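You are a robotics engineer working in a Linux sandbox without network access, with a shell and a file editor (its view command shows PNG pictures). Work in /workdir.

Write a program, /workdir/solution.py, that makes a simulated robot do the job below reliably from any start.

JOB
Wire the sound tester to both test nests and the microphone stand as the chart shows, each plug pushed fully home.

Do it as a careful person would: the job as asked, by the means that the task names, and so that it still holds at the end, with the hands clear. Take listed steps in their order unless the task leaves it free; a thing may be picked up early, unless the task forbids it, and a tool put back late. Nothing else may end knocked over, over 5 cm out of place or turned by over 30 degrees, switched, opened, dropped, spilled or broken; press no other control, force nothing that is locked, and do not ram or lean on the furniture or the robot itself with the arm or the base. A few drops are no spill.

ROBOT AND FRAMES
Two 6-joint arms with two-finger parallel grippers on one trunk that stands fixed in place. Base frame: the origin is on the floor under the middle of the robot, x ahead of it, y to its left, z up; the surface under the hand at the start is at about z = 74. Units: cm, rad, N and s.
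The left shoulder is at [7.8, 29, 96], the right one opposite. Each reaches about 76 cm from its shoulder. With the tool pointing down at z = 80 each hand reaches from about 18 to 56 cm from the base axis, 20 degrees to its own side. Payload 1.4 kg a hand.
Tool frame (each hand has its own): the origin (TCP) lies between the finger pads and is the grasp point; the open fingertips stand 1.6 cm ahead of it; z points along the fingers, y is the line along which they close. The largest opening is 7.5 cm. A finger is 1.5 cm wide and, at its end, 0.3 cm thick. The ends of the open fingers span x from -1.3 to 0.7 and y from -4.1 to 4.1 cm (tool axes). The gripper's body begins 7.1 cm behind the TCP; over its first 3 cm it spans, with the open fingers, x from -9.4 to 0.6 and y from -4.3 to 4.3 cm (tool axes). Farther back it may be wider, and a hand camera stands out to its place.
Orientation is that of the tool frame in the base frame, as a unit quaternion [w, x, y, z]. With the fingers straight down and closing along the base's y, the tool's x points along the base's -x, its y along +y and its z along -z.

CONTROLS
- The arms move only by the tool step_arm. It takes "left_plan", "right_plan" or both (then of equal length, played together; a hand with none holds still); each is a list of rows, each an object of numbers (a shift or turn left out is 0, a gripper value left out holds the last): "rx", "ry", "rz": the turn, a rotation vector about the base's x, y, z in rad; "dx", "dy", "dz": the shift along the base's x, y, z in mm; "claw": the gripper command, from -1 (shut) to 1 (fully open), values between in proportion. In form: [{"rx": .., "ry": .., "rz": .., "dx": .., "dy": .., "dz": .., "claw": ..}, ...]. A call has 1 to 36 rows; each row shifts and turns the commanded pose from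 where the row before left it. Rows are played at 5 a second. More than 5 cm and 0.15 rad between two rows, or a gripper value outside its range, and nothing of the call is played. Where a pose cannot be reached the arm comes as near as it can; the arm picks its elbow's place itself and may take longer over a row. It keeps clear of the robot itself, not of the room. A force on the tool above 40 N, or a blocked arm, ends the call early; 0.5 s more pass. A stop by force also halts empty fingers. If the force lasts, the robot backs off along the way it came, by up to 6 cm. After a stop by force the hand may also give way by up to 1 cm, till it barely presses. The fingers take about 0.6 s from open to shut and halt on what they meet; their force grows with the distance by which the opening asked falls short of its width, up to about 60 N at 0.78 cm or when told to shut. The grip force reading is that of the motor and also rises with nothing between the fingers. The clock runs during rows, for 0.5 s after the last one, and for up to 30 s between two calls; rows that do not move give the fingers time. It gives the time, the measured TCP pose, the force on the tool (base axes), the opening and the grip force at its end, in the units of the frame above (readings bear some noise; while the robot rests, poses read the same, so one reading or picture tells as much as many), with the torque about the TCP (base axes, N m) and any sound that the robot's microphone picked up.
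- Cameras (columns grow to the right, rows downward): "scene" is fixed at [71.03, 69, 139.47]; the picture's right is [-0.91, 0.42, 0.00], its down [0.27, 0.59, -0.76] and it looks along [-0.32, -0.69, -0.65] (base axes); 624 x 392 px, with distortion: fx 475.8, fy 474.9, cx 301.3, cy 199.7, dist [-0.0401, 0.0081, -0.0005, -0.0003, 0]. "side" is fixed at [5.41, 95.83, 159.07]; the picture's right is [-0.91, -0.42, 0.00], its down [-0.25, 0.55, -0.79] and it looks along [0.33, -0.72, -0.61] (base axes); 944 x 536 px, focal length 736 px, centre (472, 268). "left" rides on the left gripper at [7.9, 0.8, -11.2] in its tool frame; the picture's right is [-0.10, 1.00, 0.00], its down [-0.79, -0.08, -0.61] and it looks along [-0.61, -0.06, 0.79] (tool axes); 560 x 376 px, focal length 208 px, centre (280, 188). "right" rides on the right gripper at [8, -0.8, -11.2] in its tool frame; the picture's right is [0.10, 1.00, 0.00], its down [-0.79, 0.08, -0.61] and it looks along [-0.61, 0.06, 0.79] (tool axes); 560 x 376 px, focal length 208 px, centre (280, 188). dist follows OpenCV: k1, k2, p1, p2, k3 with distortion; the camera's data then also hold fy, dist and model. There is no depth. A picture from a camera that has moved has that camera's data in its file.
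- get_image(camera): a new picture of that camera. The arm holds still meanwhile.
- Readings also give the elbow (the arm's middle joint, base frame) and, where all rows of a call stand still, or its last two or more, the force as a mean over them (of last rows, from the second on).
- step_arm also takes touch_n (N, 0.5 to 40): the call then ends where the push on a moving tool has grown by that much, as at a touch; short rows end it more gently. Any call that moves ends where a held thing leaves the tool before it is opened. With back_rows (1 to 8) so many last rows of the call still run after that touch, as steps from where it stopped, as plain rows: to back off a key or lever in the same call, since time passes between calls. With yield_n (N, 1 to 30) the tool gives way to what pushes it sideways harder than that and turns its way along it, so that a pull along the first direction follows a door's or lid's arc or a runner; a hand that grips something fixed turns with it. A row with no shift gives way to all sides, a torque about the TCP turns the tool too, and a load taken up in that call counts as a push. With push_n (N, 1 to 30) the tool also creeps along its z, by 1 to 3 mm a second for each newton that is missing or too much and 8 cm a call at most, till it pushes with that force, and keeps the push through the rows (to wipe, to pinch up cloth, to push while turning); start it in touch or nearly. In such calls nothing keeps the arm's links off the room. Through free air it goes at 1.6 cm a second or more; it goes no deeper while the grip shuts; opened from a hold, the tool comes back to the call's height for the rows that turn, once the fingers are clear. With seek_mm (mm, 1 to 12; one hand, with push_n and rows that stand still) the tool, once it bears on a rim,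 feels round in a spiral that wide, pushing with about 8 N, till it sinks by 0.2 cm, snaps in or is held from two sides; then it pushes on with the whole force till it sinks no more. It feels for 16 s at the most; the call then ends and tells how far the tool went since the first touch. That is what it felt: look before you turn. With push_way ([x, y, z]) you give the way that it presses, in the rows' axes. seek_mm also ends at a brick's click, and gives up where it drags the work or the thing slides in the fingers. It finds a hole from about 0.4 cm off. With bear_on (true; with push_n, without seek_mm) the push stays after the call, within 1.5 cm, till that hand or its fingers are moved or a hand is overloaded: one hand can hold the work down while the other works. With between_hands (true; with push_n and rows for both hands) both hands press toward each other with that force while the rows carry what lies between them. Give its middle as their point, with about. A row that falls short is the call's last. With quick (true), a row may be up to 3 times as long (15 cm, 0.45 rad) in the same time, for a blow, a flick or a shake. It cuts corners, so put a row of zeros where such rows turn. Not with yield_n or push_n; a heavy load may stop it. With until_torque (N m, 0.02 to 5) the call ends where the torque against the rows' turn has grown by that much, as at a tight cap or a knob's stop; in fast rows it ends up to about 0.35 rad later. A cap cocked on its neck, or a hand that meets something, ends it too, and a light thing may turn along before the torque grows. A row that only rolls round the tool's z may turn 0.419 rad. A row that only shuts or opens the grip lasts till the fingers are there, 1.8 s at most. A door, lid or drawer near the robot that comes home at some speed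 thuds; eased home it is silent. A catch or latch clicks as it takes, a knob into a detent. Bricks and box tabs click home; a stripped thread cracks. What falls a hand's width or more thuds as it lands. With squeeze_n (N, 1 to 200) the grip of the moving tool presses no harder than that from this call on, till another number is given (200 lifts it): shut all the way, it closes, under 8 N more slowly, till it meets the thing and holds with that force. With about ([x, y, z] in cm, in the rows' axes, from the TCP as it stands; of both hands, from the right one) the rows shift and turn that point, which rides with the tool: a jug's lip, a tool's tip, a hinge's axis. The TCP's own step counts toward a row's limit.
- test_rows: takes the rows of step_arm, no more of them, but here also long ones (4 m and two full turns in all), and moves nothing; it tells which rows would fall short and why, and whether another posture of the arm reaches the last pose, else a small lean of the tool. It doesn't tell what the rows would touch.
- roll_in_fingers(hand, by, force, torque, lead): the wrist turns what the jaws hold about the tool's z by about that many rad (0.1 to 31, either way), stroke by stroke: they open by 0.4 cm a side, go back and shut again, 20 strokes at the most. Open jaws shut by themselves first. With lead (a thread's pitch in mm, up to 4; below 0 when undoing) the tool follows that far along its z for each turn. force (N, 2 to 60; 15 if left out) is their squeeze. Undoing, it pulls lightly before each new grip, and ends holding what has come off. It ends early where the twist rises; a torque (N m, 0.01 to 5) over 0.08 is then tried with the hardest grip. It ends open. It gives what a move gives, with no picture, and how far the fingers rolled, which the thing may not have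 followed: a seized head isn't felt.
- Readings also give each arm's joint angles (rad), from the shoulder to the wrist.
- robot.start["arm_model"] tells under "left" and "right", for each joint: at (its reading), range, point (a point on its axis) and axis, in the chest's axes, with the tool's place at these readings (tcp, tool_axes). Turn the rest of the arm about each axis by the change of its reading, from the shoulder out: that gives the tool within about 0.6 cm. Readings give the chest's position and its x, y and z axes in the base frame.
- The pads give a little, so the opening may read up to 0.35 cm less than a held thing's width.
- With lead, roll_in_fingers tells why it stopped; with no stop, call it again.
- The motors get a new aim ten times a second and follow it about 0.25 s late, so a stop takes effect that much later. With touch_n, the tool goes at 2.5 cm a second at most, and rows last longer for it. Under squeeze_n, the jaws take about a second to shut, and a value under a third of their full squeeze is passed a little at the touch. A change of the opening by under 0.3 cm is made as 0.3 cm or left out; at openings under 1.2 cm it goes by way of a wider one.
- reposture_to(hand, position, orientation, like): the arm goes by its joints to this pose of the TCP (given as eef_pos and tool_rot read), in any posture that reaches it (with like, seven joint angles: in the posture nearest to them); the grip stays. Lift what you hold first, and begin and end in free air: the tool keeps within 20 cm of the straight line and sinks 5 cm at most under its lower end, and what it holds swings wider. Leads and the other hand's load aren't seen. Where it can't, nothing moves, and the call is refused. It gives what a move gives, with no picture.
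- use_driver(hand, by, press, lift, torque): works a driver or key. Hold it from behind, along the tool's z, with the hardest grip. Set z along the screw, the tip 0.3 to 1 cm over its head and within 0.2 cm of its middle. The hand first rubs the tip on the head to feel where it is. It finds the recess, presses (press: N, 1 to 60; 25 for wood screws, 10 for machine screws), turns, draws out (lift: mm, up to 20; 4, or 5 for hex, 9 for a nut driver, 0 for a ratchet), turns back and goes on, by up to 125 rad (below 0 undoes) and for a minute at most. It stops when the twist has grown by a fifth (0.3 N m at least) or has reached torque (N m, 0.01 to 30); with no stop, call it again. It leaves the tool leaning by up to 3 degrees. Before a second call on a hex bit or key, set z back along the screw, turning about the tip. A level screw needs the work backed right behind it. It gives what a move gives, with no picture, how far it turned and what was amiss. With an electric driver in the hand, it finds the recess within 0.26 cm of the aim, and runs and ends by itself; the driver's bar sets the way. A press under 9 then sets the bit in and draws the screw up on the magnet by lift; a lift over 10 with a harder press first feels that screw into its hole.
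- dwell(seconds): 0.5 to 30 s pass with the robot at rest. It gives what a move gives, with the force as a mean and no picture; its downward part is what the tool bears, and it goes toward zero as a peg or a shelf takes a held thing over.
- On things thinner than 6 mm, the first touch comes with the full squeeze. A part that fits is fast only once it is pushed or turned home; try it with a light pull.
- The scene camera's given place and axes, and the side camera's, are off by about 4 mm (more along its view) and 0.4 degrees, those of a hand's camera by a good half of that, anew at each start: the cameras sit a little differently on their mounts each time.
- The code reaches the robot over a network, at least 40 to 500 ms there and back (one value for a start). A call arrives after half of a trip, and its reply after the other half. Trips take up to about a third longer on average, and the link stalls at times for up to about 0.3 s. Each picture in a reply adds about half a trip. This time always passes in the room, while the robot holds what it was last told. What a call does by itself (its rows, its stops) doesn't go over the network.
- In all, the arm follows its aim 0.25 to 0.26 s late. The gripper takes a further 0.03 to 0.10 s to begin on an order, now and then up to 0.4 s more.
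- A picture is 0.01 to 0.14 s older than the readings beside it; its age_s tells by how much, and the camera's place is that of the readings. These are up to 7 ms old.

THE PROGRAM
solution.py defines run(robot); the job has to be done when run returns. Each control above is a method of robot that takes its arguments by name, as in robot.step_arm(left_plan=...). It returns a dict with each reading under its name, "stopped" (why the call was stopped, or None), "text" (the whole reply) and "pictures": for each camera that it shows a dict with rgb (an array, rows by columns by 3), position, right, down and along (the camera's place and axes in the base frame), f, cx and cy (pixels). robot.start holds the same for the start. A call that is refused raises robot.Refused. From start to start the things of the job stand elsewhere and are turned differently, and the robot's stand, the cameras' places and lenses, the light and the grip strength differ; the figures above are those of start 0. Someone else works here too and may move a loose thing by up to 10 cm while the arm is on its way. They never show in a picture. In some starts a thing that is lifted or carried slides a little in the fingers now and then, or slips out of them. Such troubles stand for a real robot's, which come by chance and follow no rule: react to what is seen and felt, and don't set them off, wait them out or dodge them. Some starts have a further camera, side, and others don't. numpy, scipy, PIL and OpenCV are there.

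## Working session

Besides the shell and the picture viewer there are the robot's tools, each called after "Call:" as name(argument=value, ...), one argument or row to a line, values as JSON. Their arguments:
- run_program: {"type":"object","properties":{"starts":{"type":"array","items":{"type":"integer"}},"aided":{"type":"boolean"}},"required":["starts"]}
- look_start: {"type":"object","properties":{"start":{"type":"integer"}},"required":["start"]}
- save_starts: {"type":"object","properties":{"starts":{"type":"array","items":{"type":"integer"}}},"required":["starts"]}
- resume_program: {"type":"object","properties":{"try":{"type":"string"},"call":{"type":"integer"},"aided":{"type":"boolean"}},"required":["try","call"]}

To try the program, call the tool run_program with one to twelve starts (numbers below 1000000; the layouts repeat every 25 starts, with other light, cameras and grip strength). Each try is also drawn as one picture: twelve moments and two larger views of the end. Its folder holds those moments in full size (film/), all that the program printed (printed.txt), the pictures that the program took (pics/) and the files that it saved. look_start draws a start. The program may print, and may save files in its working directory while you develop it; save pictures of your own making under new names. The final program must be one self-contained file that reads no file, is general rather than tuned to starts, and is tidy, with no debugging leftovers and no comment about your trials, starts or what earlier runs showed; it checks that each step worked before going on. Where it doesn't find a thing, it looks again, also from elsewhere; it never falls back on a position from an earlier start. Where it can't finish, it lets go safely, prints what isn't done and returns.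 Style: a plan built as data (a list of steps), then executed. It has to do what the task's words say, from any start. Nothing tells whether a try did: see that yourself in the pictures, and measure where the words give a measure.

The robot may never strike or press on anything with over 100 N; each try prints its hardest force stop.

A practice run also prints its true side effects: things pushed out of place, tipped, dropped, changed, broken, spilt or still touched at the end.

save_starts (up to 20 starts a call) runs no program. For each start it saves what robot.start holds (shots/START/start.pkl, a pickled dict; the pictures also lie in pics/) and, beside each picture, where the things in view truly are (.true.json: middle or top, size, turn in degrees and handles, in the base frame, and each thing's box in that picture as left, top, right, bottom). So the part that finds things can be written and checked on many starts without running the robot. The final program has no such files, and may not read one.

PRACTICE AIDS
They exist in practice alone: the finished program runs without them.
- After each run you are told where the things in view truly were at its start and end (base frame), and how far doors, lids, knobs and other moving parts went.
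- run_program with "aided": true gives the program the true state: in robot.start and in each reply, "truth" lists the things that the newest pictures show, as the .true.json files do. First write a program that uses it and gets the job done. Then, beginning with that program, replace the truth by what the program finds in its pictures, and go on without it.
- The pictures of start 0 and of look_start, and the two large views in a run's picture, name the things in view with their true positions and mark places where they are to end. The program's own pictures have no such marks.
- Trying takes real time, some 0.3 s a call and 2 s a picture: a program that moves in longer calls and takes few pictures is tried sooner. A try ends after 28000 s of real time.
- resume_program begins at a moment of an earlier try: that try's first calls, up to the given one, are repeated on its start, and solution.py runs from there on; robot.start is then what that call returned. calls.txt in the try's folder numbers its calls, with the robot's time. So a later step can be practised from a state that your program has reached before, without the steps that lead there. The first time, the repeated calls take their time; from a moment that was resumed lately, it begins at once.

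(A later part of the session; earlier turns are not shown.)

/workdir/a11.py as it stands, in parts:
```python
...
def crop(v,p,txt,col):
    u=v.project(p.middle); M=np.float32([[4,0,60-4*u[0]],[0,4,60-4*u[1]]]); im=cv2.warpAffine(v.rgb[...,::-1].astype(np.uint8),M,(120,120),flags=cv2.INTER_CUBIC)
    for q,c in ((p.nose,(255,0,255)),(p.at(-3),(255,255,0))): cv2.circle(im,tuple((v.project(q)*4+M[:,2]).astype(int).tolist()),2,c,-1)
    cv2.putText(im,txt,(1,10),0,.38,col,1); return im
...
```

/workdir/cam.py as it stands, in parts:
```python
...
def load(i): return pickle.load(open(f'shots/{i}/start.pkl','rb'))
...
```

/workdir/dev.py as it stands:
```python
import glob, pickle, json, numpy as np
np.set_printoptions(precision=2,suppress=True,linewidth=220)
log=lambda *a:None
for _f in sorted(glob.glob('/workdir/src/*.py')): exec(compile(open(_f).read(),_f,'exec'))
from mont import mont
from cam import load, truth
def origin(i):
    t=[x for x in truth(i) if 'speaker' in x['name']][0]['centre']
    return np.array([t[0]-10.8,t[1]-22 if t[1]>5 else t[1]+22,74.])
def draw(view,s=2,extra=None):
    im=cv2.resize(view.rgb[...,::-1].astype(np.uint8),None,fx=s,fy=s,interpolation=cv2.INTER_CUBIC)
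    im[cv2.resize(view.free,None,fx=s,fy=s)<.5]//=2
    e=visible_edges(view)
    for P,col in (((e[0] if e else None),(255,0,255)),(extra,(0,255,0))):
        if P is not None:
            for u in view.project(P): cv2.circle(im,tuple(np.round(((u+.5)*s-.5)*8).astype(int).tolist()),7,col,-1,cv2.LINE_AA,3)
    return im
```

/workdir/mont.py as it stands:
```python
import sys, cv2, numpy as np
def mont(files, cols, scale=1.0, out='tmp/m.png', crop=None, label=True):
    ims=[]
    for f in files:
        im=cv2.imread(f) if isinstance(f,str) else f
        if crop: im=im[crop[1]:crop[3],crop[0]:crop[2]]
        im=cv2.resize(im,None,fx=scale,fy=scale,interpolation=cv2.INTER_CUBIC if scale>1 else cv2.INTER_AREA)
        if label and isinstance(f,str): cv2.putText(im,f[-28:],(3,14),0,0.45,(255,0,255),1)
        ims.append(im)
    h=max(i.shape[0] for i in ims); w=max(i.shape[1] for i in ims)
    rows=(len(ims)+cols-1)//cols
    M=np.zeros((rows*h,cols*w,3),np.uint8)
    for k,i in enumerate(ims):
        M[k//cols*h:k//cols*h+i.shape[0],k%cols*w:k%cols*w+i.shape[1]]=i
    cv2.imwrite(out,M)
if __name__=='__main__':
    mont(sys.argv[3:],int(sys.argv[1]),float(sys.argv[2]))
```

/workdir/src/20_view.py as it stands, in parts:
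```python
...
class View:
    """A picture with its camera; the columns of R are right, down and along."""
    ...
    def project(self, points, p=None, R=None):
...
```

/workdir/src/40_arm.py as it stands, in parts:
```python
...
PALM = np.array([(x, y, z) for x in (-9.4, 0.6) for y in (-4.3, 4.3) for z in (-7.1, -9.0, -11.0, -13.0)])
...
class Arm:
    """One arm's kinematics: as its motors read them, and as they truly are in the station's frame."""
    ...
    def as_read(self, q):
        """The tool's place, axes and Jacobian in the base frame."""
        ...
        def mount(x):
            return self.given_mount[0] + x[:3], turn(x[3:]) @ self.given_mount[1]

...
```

View /workdir/tmp/m.png

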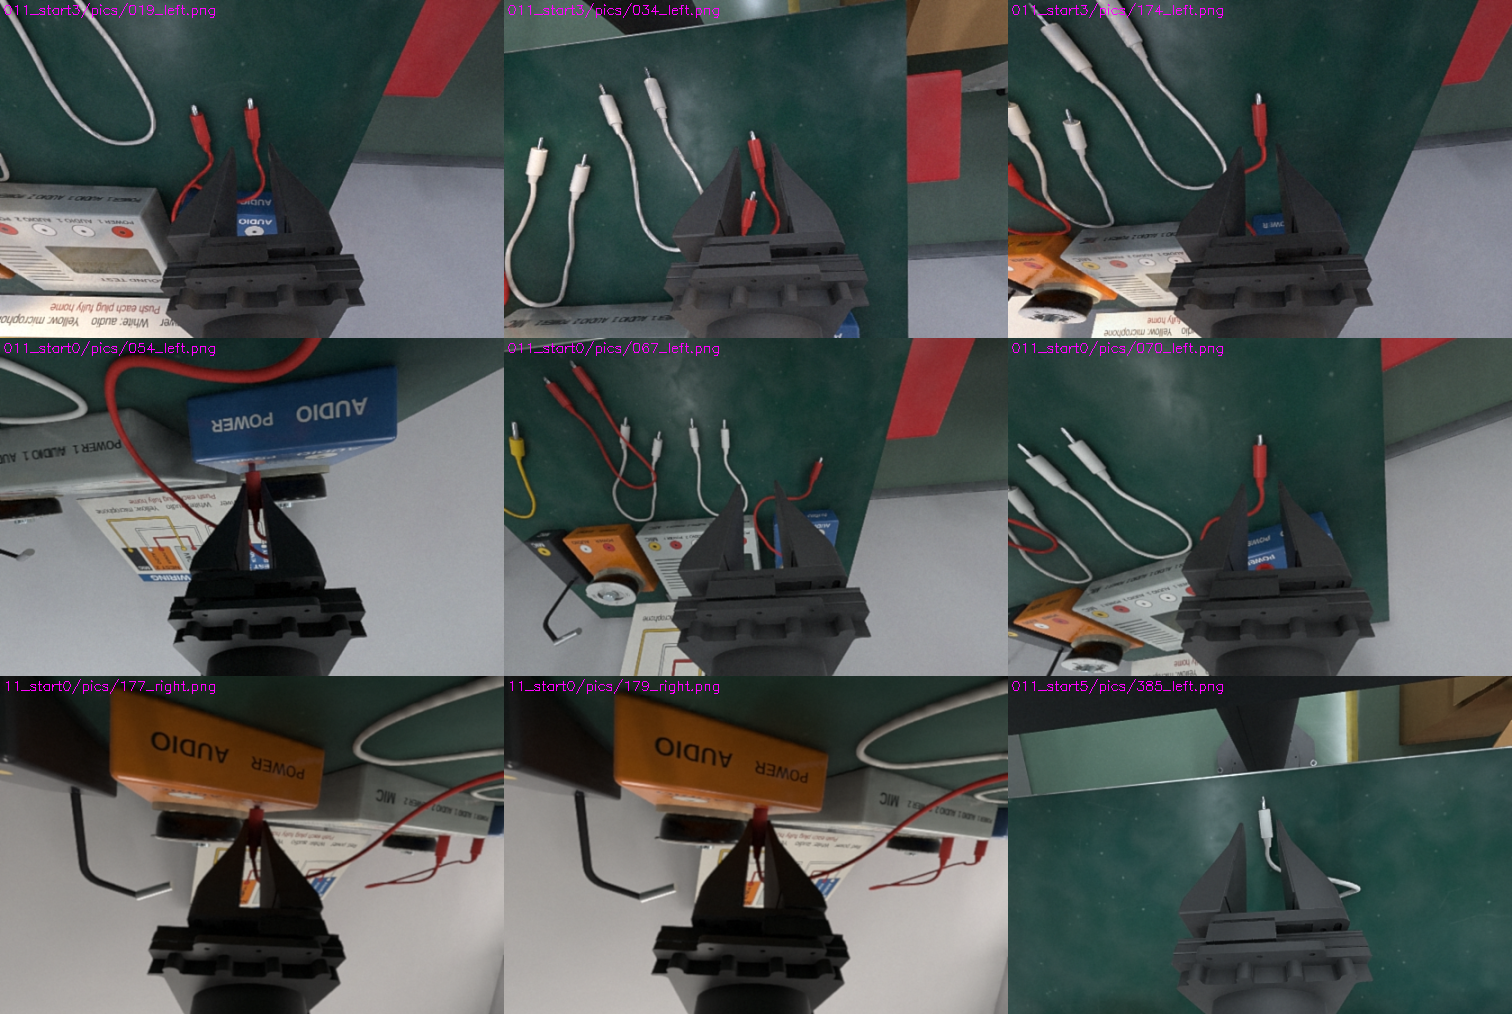

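```bash
cd /workdir && ls runs/011_start3/pics/*.png | wc -l; grep -c get_image runs/011_start3/calls.txt; ls runs/011_start3/pics/*.png | head -24 | xargs -n1 basename | tr '\n' ' '; echo; grep get_image runs/011_start3/calls.txt | head -20 | awk '{printf $1" "}'; echo;  ls runs/011_start3/pics/*.png | xargs -n1 basename | sort -n | tail -5; grep get_image runs/011_start3/calls.txt | tail -3; head -3 runs/011_start3/calls.txt; du -sh runs/011_start3; df -h /workdir | tail -1
```

```text
178
174
000_left.png 000_right.png 000_scene.png 000_side.png 004_left.png 005_left.png 008_right.png 009_right.png 011_left.png 014_right.png 016_left.png 019_left.png 034_left.png 042_left.png 045_left.png 052_left.png 055_left.png 057_left.png 059_left.png 062_left.png 065_left.png 068_left.png 070_left.png 078_left.png 
3 4 6 7 9 11 13 15 27 34 36 42 44 46 48 50 53 55 57 63 
777_right.png
780_right.png
782_right.png
784_right.png
791_scene.png
724 1139.1 s get_image
726 1141.3 s get_image
732 1152.9 s get_image
1 8.8 s step_arm
2 11.8 s step_arm
3 11.9 s get_image
61M	runs/011_start3
/dev/vda        252G  2.8G   79G   4% /
```

```bash
cd /workdir && cat > v.py <<'EOF'
"view pictures: v.py cols scale [cx0,y0,x1,y1] run:start:n[,n..] ...   (picture at or before call n; suffix + for the first after)"
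import sys,glob,os
from mont import *
def pics(d):
    F=sorted((int(os.path.basename(f).split('_')[0]),f) for f in glob.glob(d+'/pics/*.png')); F=[f for k,f in F if k]
    N=[int(l.split()[0]) for l in open(d+'/calls.txt') if 'get_image' in l]
    return list(zip(N,F))
if __name__=='__main__':
  fs=[]; a=sys.argv[3:]; crop=None
  if a[0].startswith('c'): crop=tuple(map(int,a[0][1:].split(','))); a=a[1:]
  for x in a:
    run,st,ns=x.split(':'); P=pics(sorted(glob.glob('runs/*%s_start%s'%(run,st)))[-1])
    for n in ns.split(','):
        k,f=[p for p in P if p[0]>int(n[:-1])][0] if n[-1]=='+' else [p for p in P if p[0]<=int(n)][-1]
        im=cv2.imread(f)
        if crop: im=im[crop[1]:crop[3],crop[0]:crop[2]].copy()
        cv2.putText(im,'%s:%d %s'%(st,k,f.split('_')[-1][0]),(3,13),0,.45,(255,0,255),1); fs.append(im)
  mont(fs,int(sys.argv[1]),float(sys.argv[2]))
EOF
python3 v.py 3 0.9 11:3:27,28+,178 11:0:56,64+,72 11:0:177,177+ 11:5:388+
```

```text
(no output)
```

View /workdir/tmp/m.png

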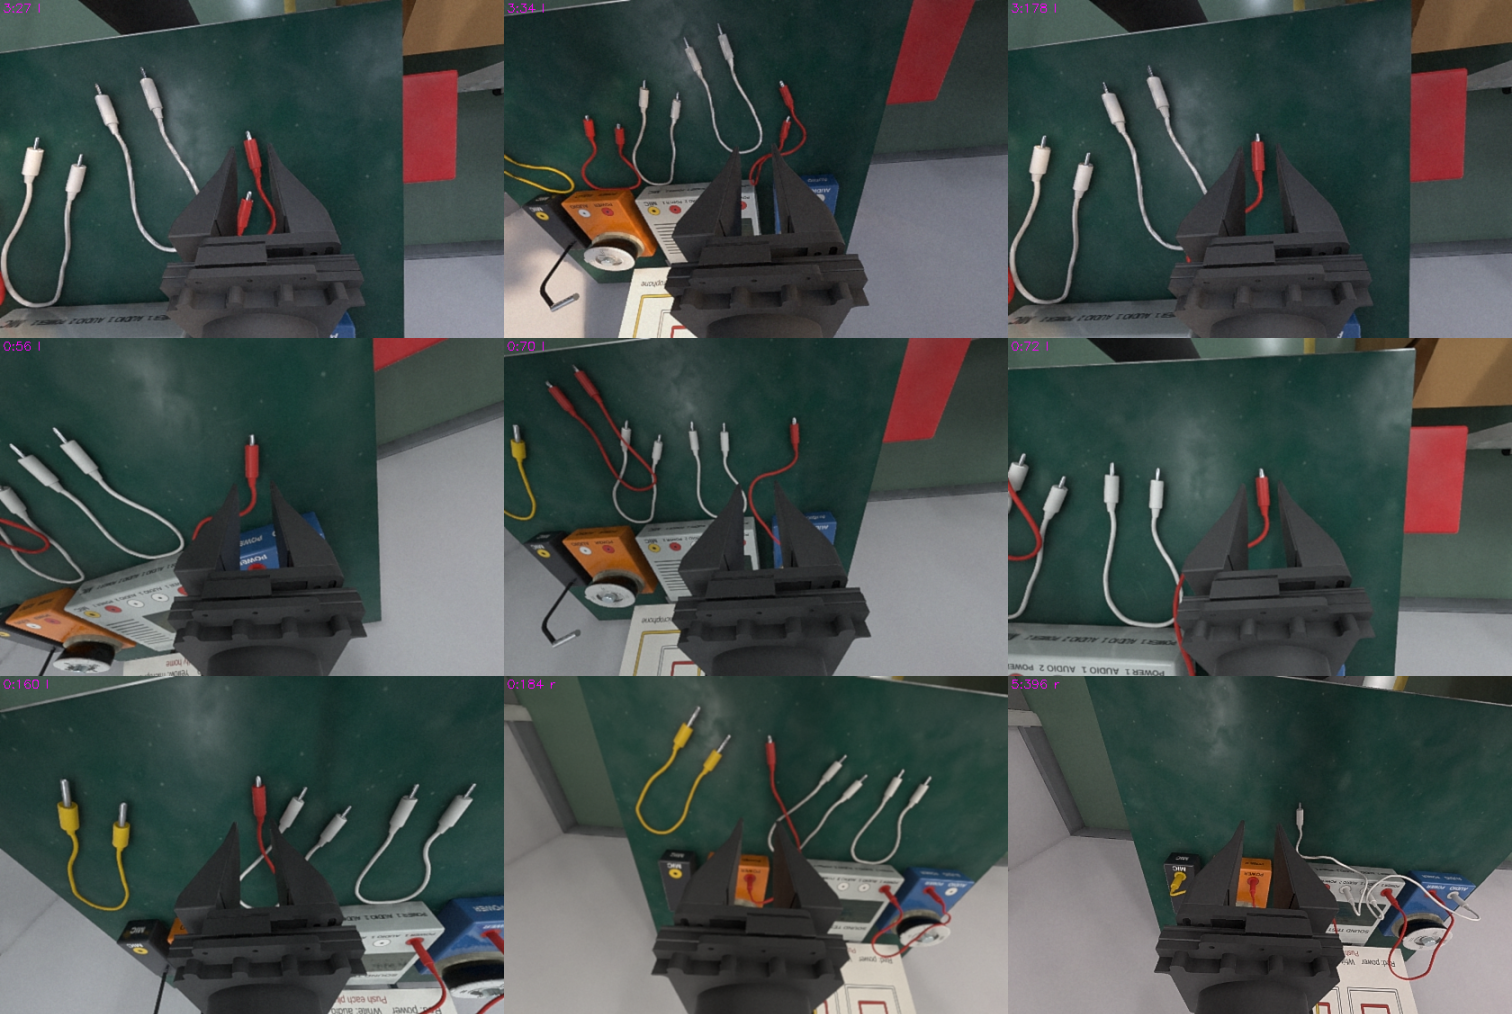

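```bash
cd /workdir && cat > ins.py <<'EOF'
"per insertion: tilt/offset at hover, pecks, force"
import sys,glob,re
for d in sorted(glob.glob('runs/%s*'%sys.argv[1])):
    L=open(d+'/out.txt').read().split('\n== ')[1:]; out=[]
    for b in L:
        F=[l for l in b.split('\n') if l.startswith('      F')]
        if not F: continue
        def g(l):
            m=re.search(r'true-est \[(.*?)\] tilt (\d+)',l); return ([float(x) for x in m.group(1).split()],int(m.group(2))) if m else ([9,9,9],99)
        sh=[float(re.search(r'sh (\S+)',l).group(1)) for l in F]
        h=g(F[min(2,len(F)-1)]); sn=re.findall(r'snapped (\w+) (\d+)',b)
        out.append('%s%s t%d f%+.2f z%+.1f sh%.1f/%.1f p%d %s'%(b[0],b.split(' t=')[0].split()[-2 if b.split(' t=')[0][-1] in '12' else -1][0],h[1],h[0][0],h[0][2],sh[0],sh[-1],b.count('peck'),(sn[0][1]+('' if sn[0][0]=='True' else 'X')) if sn else '-'))
    print(d[5:],' | '.join(out))
EOF
python3 ins.py 011
```

```text
011_start0 nP t2 f+0.05 z+0.1 sh0.0/0.0 p1 13 | tP t1 f+0.02 z+0.0 sh0.3/0.2 p1 16 | nP t1 f+0.10 z+0.0 sh0.1/0.0 p1 13 | tP t2 f+0.05 z-0.0 sh0.5/0.5 p1 13 | sM t1 f-0.17 z+0.0 sh0.3/0.3 p1 34 | tM t1 f-0.29 z+0.0 sh-0.0/-0.1 p1 19 | tA t2 f+0.01 z+0.1 sh0.6/0.6 p1 16 | nA t1 f+0.12 z+0.2 sh0.1/0.1 p1 13 | tA t0 f+0.11 z-0.1 sh-0.0/-0.1 p1 10 | nA t1 f+0.11 z-0.1 sh0.0/0.0 p4 19
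011_start1 nP t0 f+0.07 z-0.0 sh0.1/0.1 p1 16 | tP t0 f+0.04 z-0.0 sh0.1/0.1 p1 10 | nP t1 f+0.04 z-0.0 sh0.1/0.1 p1 13 | tP t1 f+0.03 z+0.1 sh0.1/0.1 p1 13 | sM t0 f+0.02 z+0.0 sh0.1/0.1 p1 13 | tM t2 f-0.03 z+0.0 sh0.0/-0.1 p1 13 | tA t1 f+0.05 z+0.0 sh0.1/0.1 p1 10 | nA t0 f+0.06 z-0.0 sh0.1/0.1 p1 13 | tA t1 f-0.01 z-0.0 sh0.1/0.1 p1 16 | nA t9 f+0.45 z+0.1 sh-0.1/-0.2 p10 - | nA t0 f+0.07 z+0.1 sh-0.3/-0.3 p1 13
011_start2 nP t2 f+0.07 z+0.1 sh0.4/0.3 p1 16 | tP t2 f-0.03 z-0.0 sh0.7/0.6 p1 16 | nP t1 f-0.02 z+0.1 sh0.4/0.3 p1 19 | tP t1 f+0.12 z+0.0 sh0.0/-0.0 p1 13 | sM t1 f+0.02 z+0.0 sh0.4/0.3 p1 19 | tA t0 f+0.06 z+0.1 sh-0.1/-0.1 p1 13 | tA t0 f+0.04 z-0.0 sh-0.1/0.0 p1 10
011_start3 nP t0 f+0.10 z+0.1 sh0.6/0.6 p1 13 | tP t4 f+0.08 z+0.2 sh-0.8/-0.8 p1 - | nP t1 f+0.04 z+0.0 sh-0.1/-0.1 p1 13 | tP t2 f-0.01 z+0.1 sh0.1/0.1 p1 10 | sM t1 f-0.02 z+0.0 sh0.2/0.2 p1 13 | tM t1 f+0.10 z+1.4 sh0.0/0.0 p1 34X | tM t0 f+0.15 z-0.0 sh-0.1/-0.2 p1 10 | tA t1 f-0.04 z+0.1 sh0.1/0.0 p1 10 | nA t1 f+0.10 z+0.2 sh0.1/0.1 p2 10 | tA t1 f+0.05 z+0.1 sh0.5/0.5 p1 10 | nA t1 f+0.03 z-0.0 sh0.3/0.2 p1 10
011_start4 nP t0 f+0.07 z+0.1 sh0.0/-0.1 p1 13 | tP t2 f-0.02 z+0.1 sh0.4/0.4 p1 13 | tP t1 f+0.04 z-0.1 sh0.1/0.0 p1 16 | nP t0 f+0.02 z+0.0 sh0.0/-0.0 p1 10 | sM t1 f-0.11 z-0.0 sh0.1/0.1 p1 10 | tM t1 f-0.04 z+0.0 sh0.1/-0.1 p1 13 | tA t1 f-0.04 z+0.0 sh0.1/0.1 p1 16 | nA t2 f+0.05 z-0.0 sh0.0/-0.1 p1 13 | tA t1 f-0.01 z+0.0 sh0.1/0.1 p1 16
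011_start5 nP t1 f+0.03 z-0.0 sh0.1/0.1 p1 10 | tP t1 f+0.03 z+0.0 sh0.1/0.1 p1 16 | nP t0 f+0.11 z+0.1 sh0.0/0.0 p1 10 | tP t1 f-0.06 z+0.1 sh0.1/0.1 p1 13 | sM t1 f-0.03 z+0.0 sh-0.1/-0.1 p1 13 | tM t2 f-0.07 z-0.1 sh-0.4/-0.5 p1 16 | tA t1 f-0.08 z+0.1 sh0.1/0.2 p1 19 | nA t1 f+0.09 z+0.0 sh0.1/0.1 p1 13 | tA t2 f+0.05 z-0.0 sh0.3/0.3 p1 -
```

```bash
cd /workdir && cat > blk.py <<'EOF'
"blk.py run start socket-prefix [occurrence] [maxlines]"
import sys,glob,re
d=sorted(glob.glob('runs/*%s_start%s'%tuple(sys.argv[1:3])))[-1]
B=[b for b in open(d+'/out.txt').read().split('\n== ') if b.lstrip('= ').startswith(sys.argv[3])]
for b in ([B[int(i)] for i in sys.argv[4].split(',')] if len(sys.argv)>4 else B):
    L=[re.sub(r'np.float64\((.*?)\)',r'\1',re.sub(' +',' ',l)).replace('[ ','[').replace(' ]',']')[:170] for l in b.split('\n') if 'stops so far' not in l]
    print('\n'.join(L[:int(sys.argv[5]) if len(sys.argv)>5 else 60]))
EOF
python3 blk.py 11 3 'tester MIC' 1 22; python3 blk.py 11 0 'stand MIC' 0 30;  python3 blk.py 11 1 'nest 2 AUDIO' 1 24 | tail -14
```

```text
tester MIC t=619
 survey 1 [0.86] #393 r (-17,20,10)1.0 | y (-18,-31,-19)0.9 | w (-27,5,11)1.0 (-28,10,11)1.0 | w (-22,-4,-25)0.8 (-20,1,-26)0.9
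 ends [0] ready [] crowd [0.0]
 relocate right Grip(pitch=0.0, pin_ahead=False) #393 y(-18.3,-31.5,-19)0.88 err [-0. -0.06 -0.] 0 tilt 90 -> [-23. -22. 0.7] [-0.97 0.25 -0.]
 above q0.72 #395 y(-18.3,-31.5,-20)0.99 err [-0.02 -0.03 -0.] 0 tilt 90 crowd 0.01
 contact [-0.1 -0.1 -0.14]
 shut 1.31
 contact [-0.09 -0.09 -0.08]
 above q0.69 #408 y(-20.2,-22.8,-38)0.44 err [0. -0.02 -0.] 0 tilt 90 crowd 0.25
 contact [0.19 0.1 0.05]
 shut 1.33
 F 0 q0.71 seen [-25.35 -1.41 2.7] #414 sh 0.00 e2 op 1.33 rd [-25.35 -1.41 2.7] F [1. -0. -1.] rot [49. 80. -48.8] | true-est [0.69 -1.2 -0.1] tilt 91
 F 0 q0.80 seen [-6.39 -0.02 3.5] #416 sh 0.00 e12 op 1.31 rd [-6.39 -0.02 3.5] F [0. 0. 2.] rot [-0.3 1.5 0.] | true-est [0.12 -0. 1.4] tilt 3
 F 0 q0.76 seen [-0.25 0.16 1.59] #418 sh 0.00 e18 op 1.31 rd [-0.25 0.16 1.59] F [-4. 2. 1.] rot [-0. 0.2 0.2] | true-est [0.1 0.02 1.41] tilt 1
 F 0 q0.76 seen [0.31 0.26 1.26] #420 sh 0.00 e17 op 1.31 rd [0.31 0.26 1.26] F [-3. -1. 2.] rot [0.5 -0.9 -0.2] | true-est [0.05 -0.04 1.44] tilt 1
 F 0 q0.76 seen [-0.17 -0.03 0.86] #422 sh 0.00 e8 op 1.31 rd [-0.17 -0.03 0.86] F [-1. 0. -2.] rot [-0. 0.4 0.] | true-est [0.02 -0.02 1.34] tilt 2
 peck 0.00 from [-0.01 -0.08 0.33]
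 F 6 q0.75 seen [-0.72 0. -1.41] #425 sh 0.00 e8 op 1.31 rd [-0.96 -0.12 -1.57] F [1. -0. 5.] rot [0.2 2.1 -0.] | true-est [0.05 0.04 1.42] tilt 3
 F10 q0.55 seen [-1.06 -0.07 -1.49] #427 sh 0.00 e8 op 1.31 rd [-1.06 -0.07 -1.74] F [-5. 1. 15.] rot [-0.1 0.2 0.] | true-est [0.37 0.05 1.74] tilt 1
 F13 q0.51 seen [-1.19 0. -1.61] #429 sh 0.00 e8 op 1.31 rd [-1.19 0. -1.93] F [-5. 0. 17.] rot [-0.1 0.8 0.1] | true-est [0.48 -0.03 1.94] tilt 1
 F16 q0.32 seen [-1.2 -0.01 -1.54] #431 sh 0.00 e8 op 1.31 rd [-1.2 -0.01 -1.94] F [-1. -1. 14.] rot [0.2 0.6 0.2] | true-est [0.49 -0. 1.94] tilt 1
 F19 q0.31 seen [-1.18 -0.02 -1.51] #433 sh 0.00 e8 op 1.31 rd [-1.18 -0.02 -1.98] F [-1. -0. 16.] rot [-0.1 1.3 0.1] | true-est [0.56 0.04 1.98] tilt 3
stand MIC t=346
 survey 1 [0.87] #217 y (-22,-26,-35)1.0 (-25,-31,-34)1.0 | w (-21,4,-7)0.9 (-20,9,-8)0.9 | w (-22,-7,-29)0.9 (-20,-2,-30)0.9
 ends [1, 0] ready [1] crowd [0.05, 0.38]
 above q0.76 #219 y(-25.1,-30.4,-34)0.54 err [0.14 -0.08 -0.] 0 tilt 90 crowd 0.33
 contact [0.3 -0.01 0.11]
 shut 1.33
 F 0 q0.76 seen [-27.21 6.92 3.48] #229 sh 0.35 e57 op 1.33 rd [-27.21 6.92 3.48] F [-1. 0. -2.] rot [29. 86.9 -29.2] | true-est [-0.1 -0.03 -0.36] tilt 90
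 F 0 q0.56 seen [-6.15 -0.02 4.15] #231 sh 0.30 e34 op 1.33 rd [-6.15 -0.02 4.15] F [-0. -0. 2.] rot [-0.2 0.4 0.1] | true-est [-0.69 -0.3 -0.65] tilt 2
 F 0 q0.67 seen [-0.77 -0.27 1.18] #233 sh 0.30 e35 op 1.33 rd [-0.79 -0.27 1.2] F [-3. -1. 2.] rot [-0.2 2.2 -0.9] | true-est [-0.17 -0.01 0.02] tilt 1
 F 0 q0.67 seen [0.08 -0.03 1.04] #235 sh 0.30 e32 op 1.33 rd [0.08 -0.03 1.04] F [0. 0. 1.] rot [-0.3 -0. 0.3] | true-est [-0.18 0.02 0.06] tilt 1
 peck 0.00 from [0.04 0.06 0.23]
 F 6 q0.54 seen [-0.1 0.13 -0.61] #238 sh 0.30 e32 op 1.33 rd [-0.1 0.13 -0.76] F [4. -0. 2.] rot [0.1 0.1 0.1] | true-est [-0.01 -0.12 0.26] tilt 1
 F10 q0.57 seen [-0.26 0.03 -1.36] #240 sh 0.30 e32 op 1.33 rd [-0.26 0.03 -1.61] F [5. 1. 7.] rot [0. 0.5 -0.1] | true-est [0.13 -0.02 0.51] tilt 1
 F10 q0.65 seen [-0.06 0.05 -1.73] #242 sh 0.30 e32 op 1.33 rd [-0.22 0.28 -2.24] F [-0. -0. 10.] rot [-0.1 -0.3 0.1] | true-est [-0.02 -0.05 0.03] tilt 1
 F10 q0.56 seen [-0.18 0.19 -1.91] #244 sh 0.30 e32 op 1.33 rd [-0.18 0.19 -2.16] F [6. 1. 4.] rot [0. 0.2 0.1] | true-est [0.07 -0.19 0.46] tilt 2
 F13 q0.29 seen [-0.47 0.22 -2.49] #246 sh 0.30 e32 op 1.33 rd [-0.47 0.22 -2.82] F [2. -0. 13.] rot [0.1 0.5 0.2] | true-est [0.34 -0.21 0.82] tilt 1
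 F13 q0.32 seen [-0.33 0.24 -3.07] #248 sh 0.30 e32 op 1.33 rd [-0.33 0.24 -3.39] F [1. -0. 13.] rot [0.3 0.6 0.3] | true-est [0.29 -0.23 0.79] tilt 1
 F13 q0.31 seen [-0.27 0.28 -3.13] #250 sh 0.30 e32 op 1.33 rd [-0.27 0.28 -3.45] F [-1. -1. 16.] rot [0.3 0.2 0.1] | true-est [0.25 -0.26 0.75] tilt 1
 F16 q0.33 seen [-0.56 0.24 -3.29] #252 sh 0.30 e32 op 1.33 rd [-0.56 0.24 -3.69] F [0. 0. 16.] rot [0.3 0.5 0.1] | true-est [0.53 -0.22 0.99] tilt 1
 F19 q0.32 seen [-0.54 0.27 -3.31] #254 sh 0.30 e32 op 1.33 rd [-0.54 0.27 -3.79] F [-4. -1. 19.] rot [0.4 0.5 -0.2] | true-est [0.52 -0.24 1.09] tilt 1
 F22 q0.33 seen [-0.59 0.25 -3.29] #256 sh 0.30 e32 op 1.33 rd [-0.59 0.25 -3.84] F [-4. -1. 21.] rot [0.5 0.8 -0.1] | true-est [0.54 -0.22 1.14] tilt 1
 F25 q0.33 seen [-0.58 0.26 -3.33] #258 sh 0.30 e32 op 1.33 rd [-0.58 0.26 -3.96] F [-5. -1. 23.] rot [0.3 0.7 0.2] | true-est [0.53 -0.24 1.16] tilt 0
 F28 q0.35 seen [-0.46 0.27 -3.22] #260 sh 0.30 e32 op 1.33 rd [-0.46 0.27 -3.92] F [-6. -1. 22.] rot [0.5 0.9 0.] | true-est [0.4 -0.24 1.12] tilt 0
 F31 q0.32 seen [-0.83 0.26 -3.62] #262 sh 0.30 e32 op 1.33 rd [-0.83 0.26 -4.4] F [-6. -0. 23.] rot [0.5 1.6 0.3] | true-est [0.73 -0.23 1.6] tilt 0
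 TEXT 263 heard: snap
 F31 q0.35 seen [-0.63 0.23 -3.45] #264 sh 0.30 e32 op 1.33 rd [-0.63 0.23 -4.23] F [-3. -0. 21.] rot [0.2 1. 0.4] | true-est [0.57 -0.22 1.23] tilt 0
 snapped True 34
 TEXT 449 the right forearm leant on something, up to 11 N
 F 0 q0.70 seen [-20.62 6.83 3.22] #450 sh -0.15 e51 op 1.07 rd [-20.62 6.83 3.22] F [0. 0. -2.] rot [-24.7 86. 24.9] | true-est [0.19 -0.04 -0.59] tilt 79
 F 0 q0.72 seen [-6.12 -0.03 3.94] #452 sh -0.15 e11 op 1.07 rd [-6.12 -0.03 3.94] F [-0. -0. 2.] rot [0.1 0.3 0.5] | true-est [0.41 0.02 0.06] tilt 8
 F 0 q0.74 seen [-0.05 -0.08 1.62] #454 sh -0.15 e39 op 1.07 rd [-0.05 -0.08 1.62] F [-2. -1. 1.] rot [0.1 0. -0.2] | true-est [0.45 -0.03 0.08] tilt 9
 F 0 q0.70 seen [-0.01 -0.12 0.98] #456 sh -0.22 e38 op 1.07 rd [-0.01 -0.12 0.98] F [-0. -0. 2.] rot [-0.2 0.2 0.2] | true-est [0.4 0. 0.02] tilt 8
 F 0 q0.72 seen [0.11 0.03 1.01] #458 sh -0.22 e42 op 1.07 rd [0.11 0.03 1.01] F [1. 0. 2.] rot [0.1 -0.2 -0.] | true-est [0.4 0.05 -0.01] tilt 9
 peck 0.00 from [0.02 -0.03 0.2]
 F 6 q0.66 seen [0.04 0.02 -0.05] #461 sh -0.22 e42 op 1.07 rd [-0.07 -0.07 -0.19] F [-4. -0. 9.] rot [-0.2 -0.2 0.3] | true-est [0.48 0.06 0.05] tilt 9
 F 0 q0.70 seen [-0.06 0.02 1.02] #465 sh -0.22 e38 op 1.07 rd [-0.06 0.02 1.02] F [1. -0. 2.] rot [0.1 -0.3 0.2] | true-est [0.38 -0.02 -0.02] tilt 9
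 peck -0.15 from [-0.31 -0.01 0.08]
 F 6 q0.65 seen [-0.04 -0.16 -0.06] #468 sh -0.22 e38 op 1.07 rd [-0.19 -0.17 -0.2] F [-1. 0. 8.] rot [-0.1 -0.6 0.] | true-est [0.47 0.04 0.06] tilt 9
 F 0 q0.68 seen [-0.06 -0.11 0.95] #472 sh -0.22 e41 op 1.07 rd [-0.06 -0.11 0.95] F [0. 0. 2.] rot [-0. -0.3 -0.] | true-est [0.47 -0. 0.05] tilt 9
 F 0 q0.69 seen [-0.12 -0.02 0.88] #474 sh -0.22 e38 op 1.07 rd [-0.12 -0.02 0.88] F [-1. -1. 0.] rot [-0.1 -0.1 0.1] | true-est [0.42 0.01 0.02] tilt 9
 peck -0.15 from [-0.21 0.01 0.23]
```

```bash
cd /workdir && python3 v.py 4 0.95 c80,0,480,376 11:2:408,410,410+,434,436,436+,457,208 11:2:236,254,261,283
```

```text
(no output)
```

View /workdir/tmp/m.png

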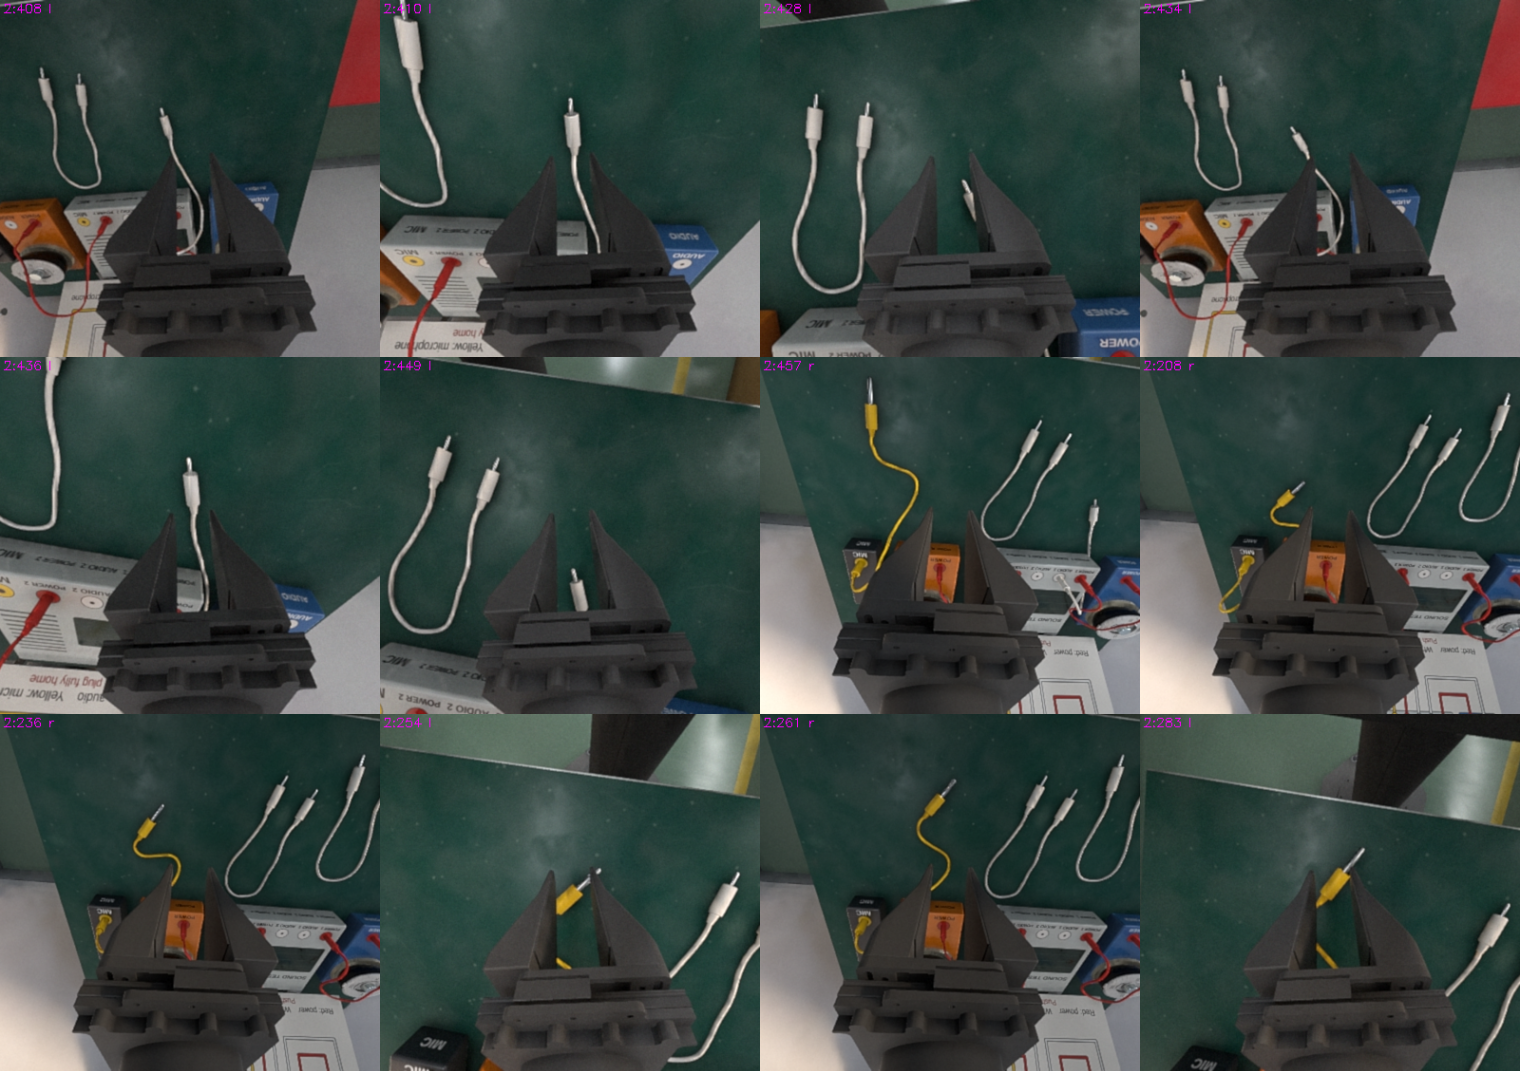

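```bash
cd /workdir && cat > a17.py <<'EOF'
from dev import *
ims=[]
for st,cam,h in ((0,'side','left'),(0,'scene','left'),(4,'side','left'),(7,'scene','left')):
    S=load(st); v=View(S['pictures'][cam]); a=Arm(h,S); p,R,J=a.as_read(a.q); W=p+R@np.array([-4.3,0,-16.7]); ax=J[3:,4]
    u=v.project(W); s=4; M=np.float32([[s,0,200-s*u[0]],[0,s,170-s*u[1]]]); im=cv2.warpAffine(np.clip(255*(v.rgb[...,::-1]/255)**.6,0,255).astype(np.uint8),M,(400,420),flags=cv2.INTER_CUBIC)
    side=J[3:,3]; up=np.cross(ax,side)
    for t,col in((4,(0,255,0)),(8,(0,255,255)),(10,(255,0,255))):
        P=np.array([W+t*ax+3*(np.cos(b)*side+np.sin(b)*up) for b in np.arange(0,6.3,.3)])
        for q in v.project(P)*s+M[:,2]: cv2.circle(im,tuple(q.astype(int).tolist()),1,col,-1)
    for q in v.project(np.r_[p+PALM@R.T,[p+R@a.mount[0]],[W]])*s+M[:,2]: cv2.circle(im,tuple(q.astype(int).tolist()),2,(0,0,255),-1)
    ims.append(im); print(R.T@(a.pivots[5]-p),R.T@(a.pivots[4]-p),R.T@(a.pivots[3]-p))
mont(ims,4,1)
EOF
python3 a17.py
```

```text
[ -4.41  -0.01 -13.11] [ -7.9   -1.85 -16.63] [ -4.42   0.02 -24.04]
[ -4.41  -0.01 -13.11] [ -7.9   -1.85 -16.63] [ -4.42   0.02 -24.04]
[ -4.41   0.03 -13.11] [ -7.8   -1.99 -16.64] [ -4.37  -0.02 -24.04]
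[ -4.36   0.01 -13.11] [ -7.82  -1.9  -16.65] [ -4.38   0.08 -24.04]
```

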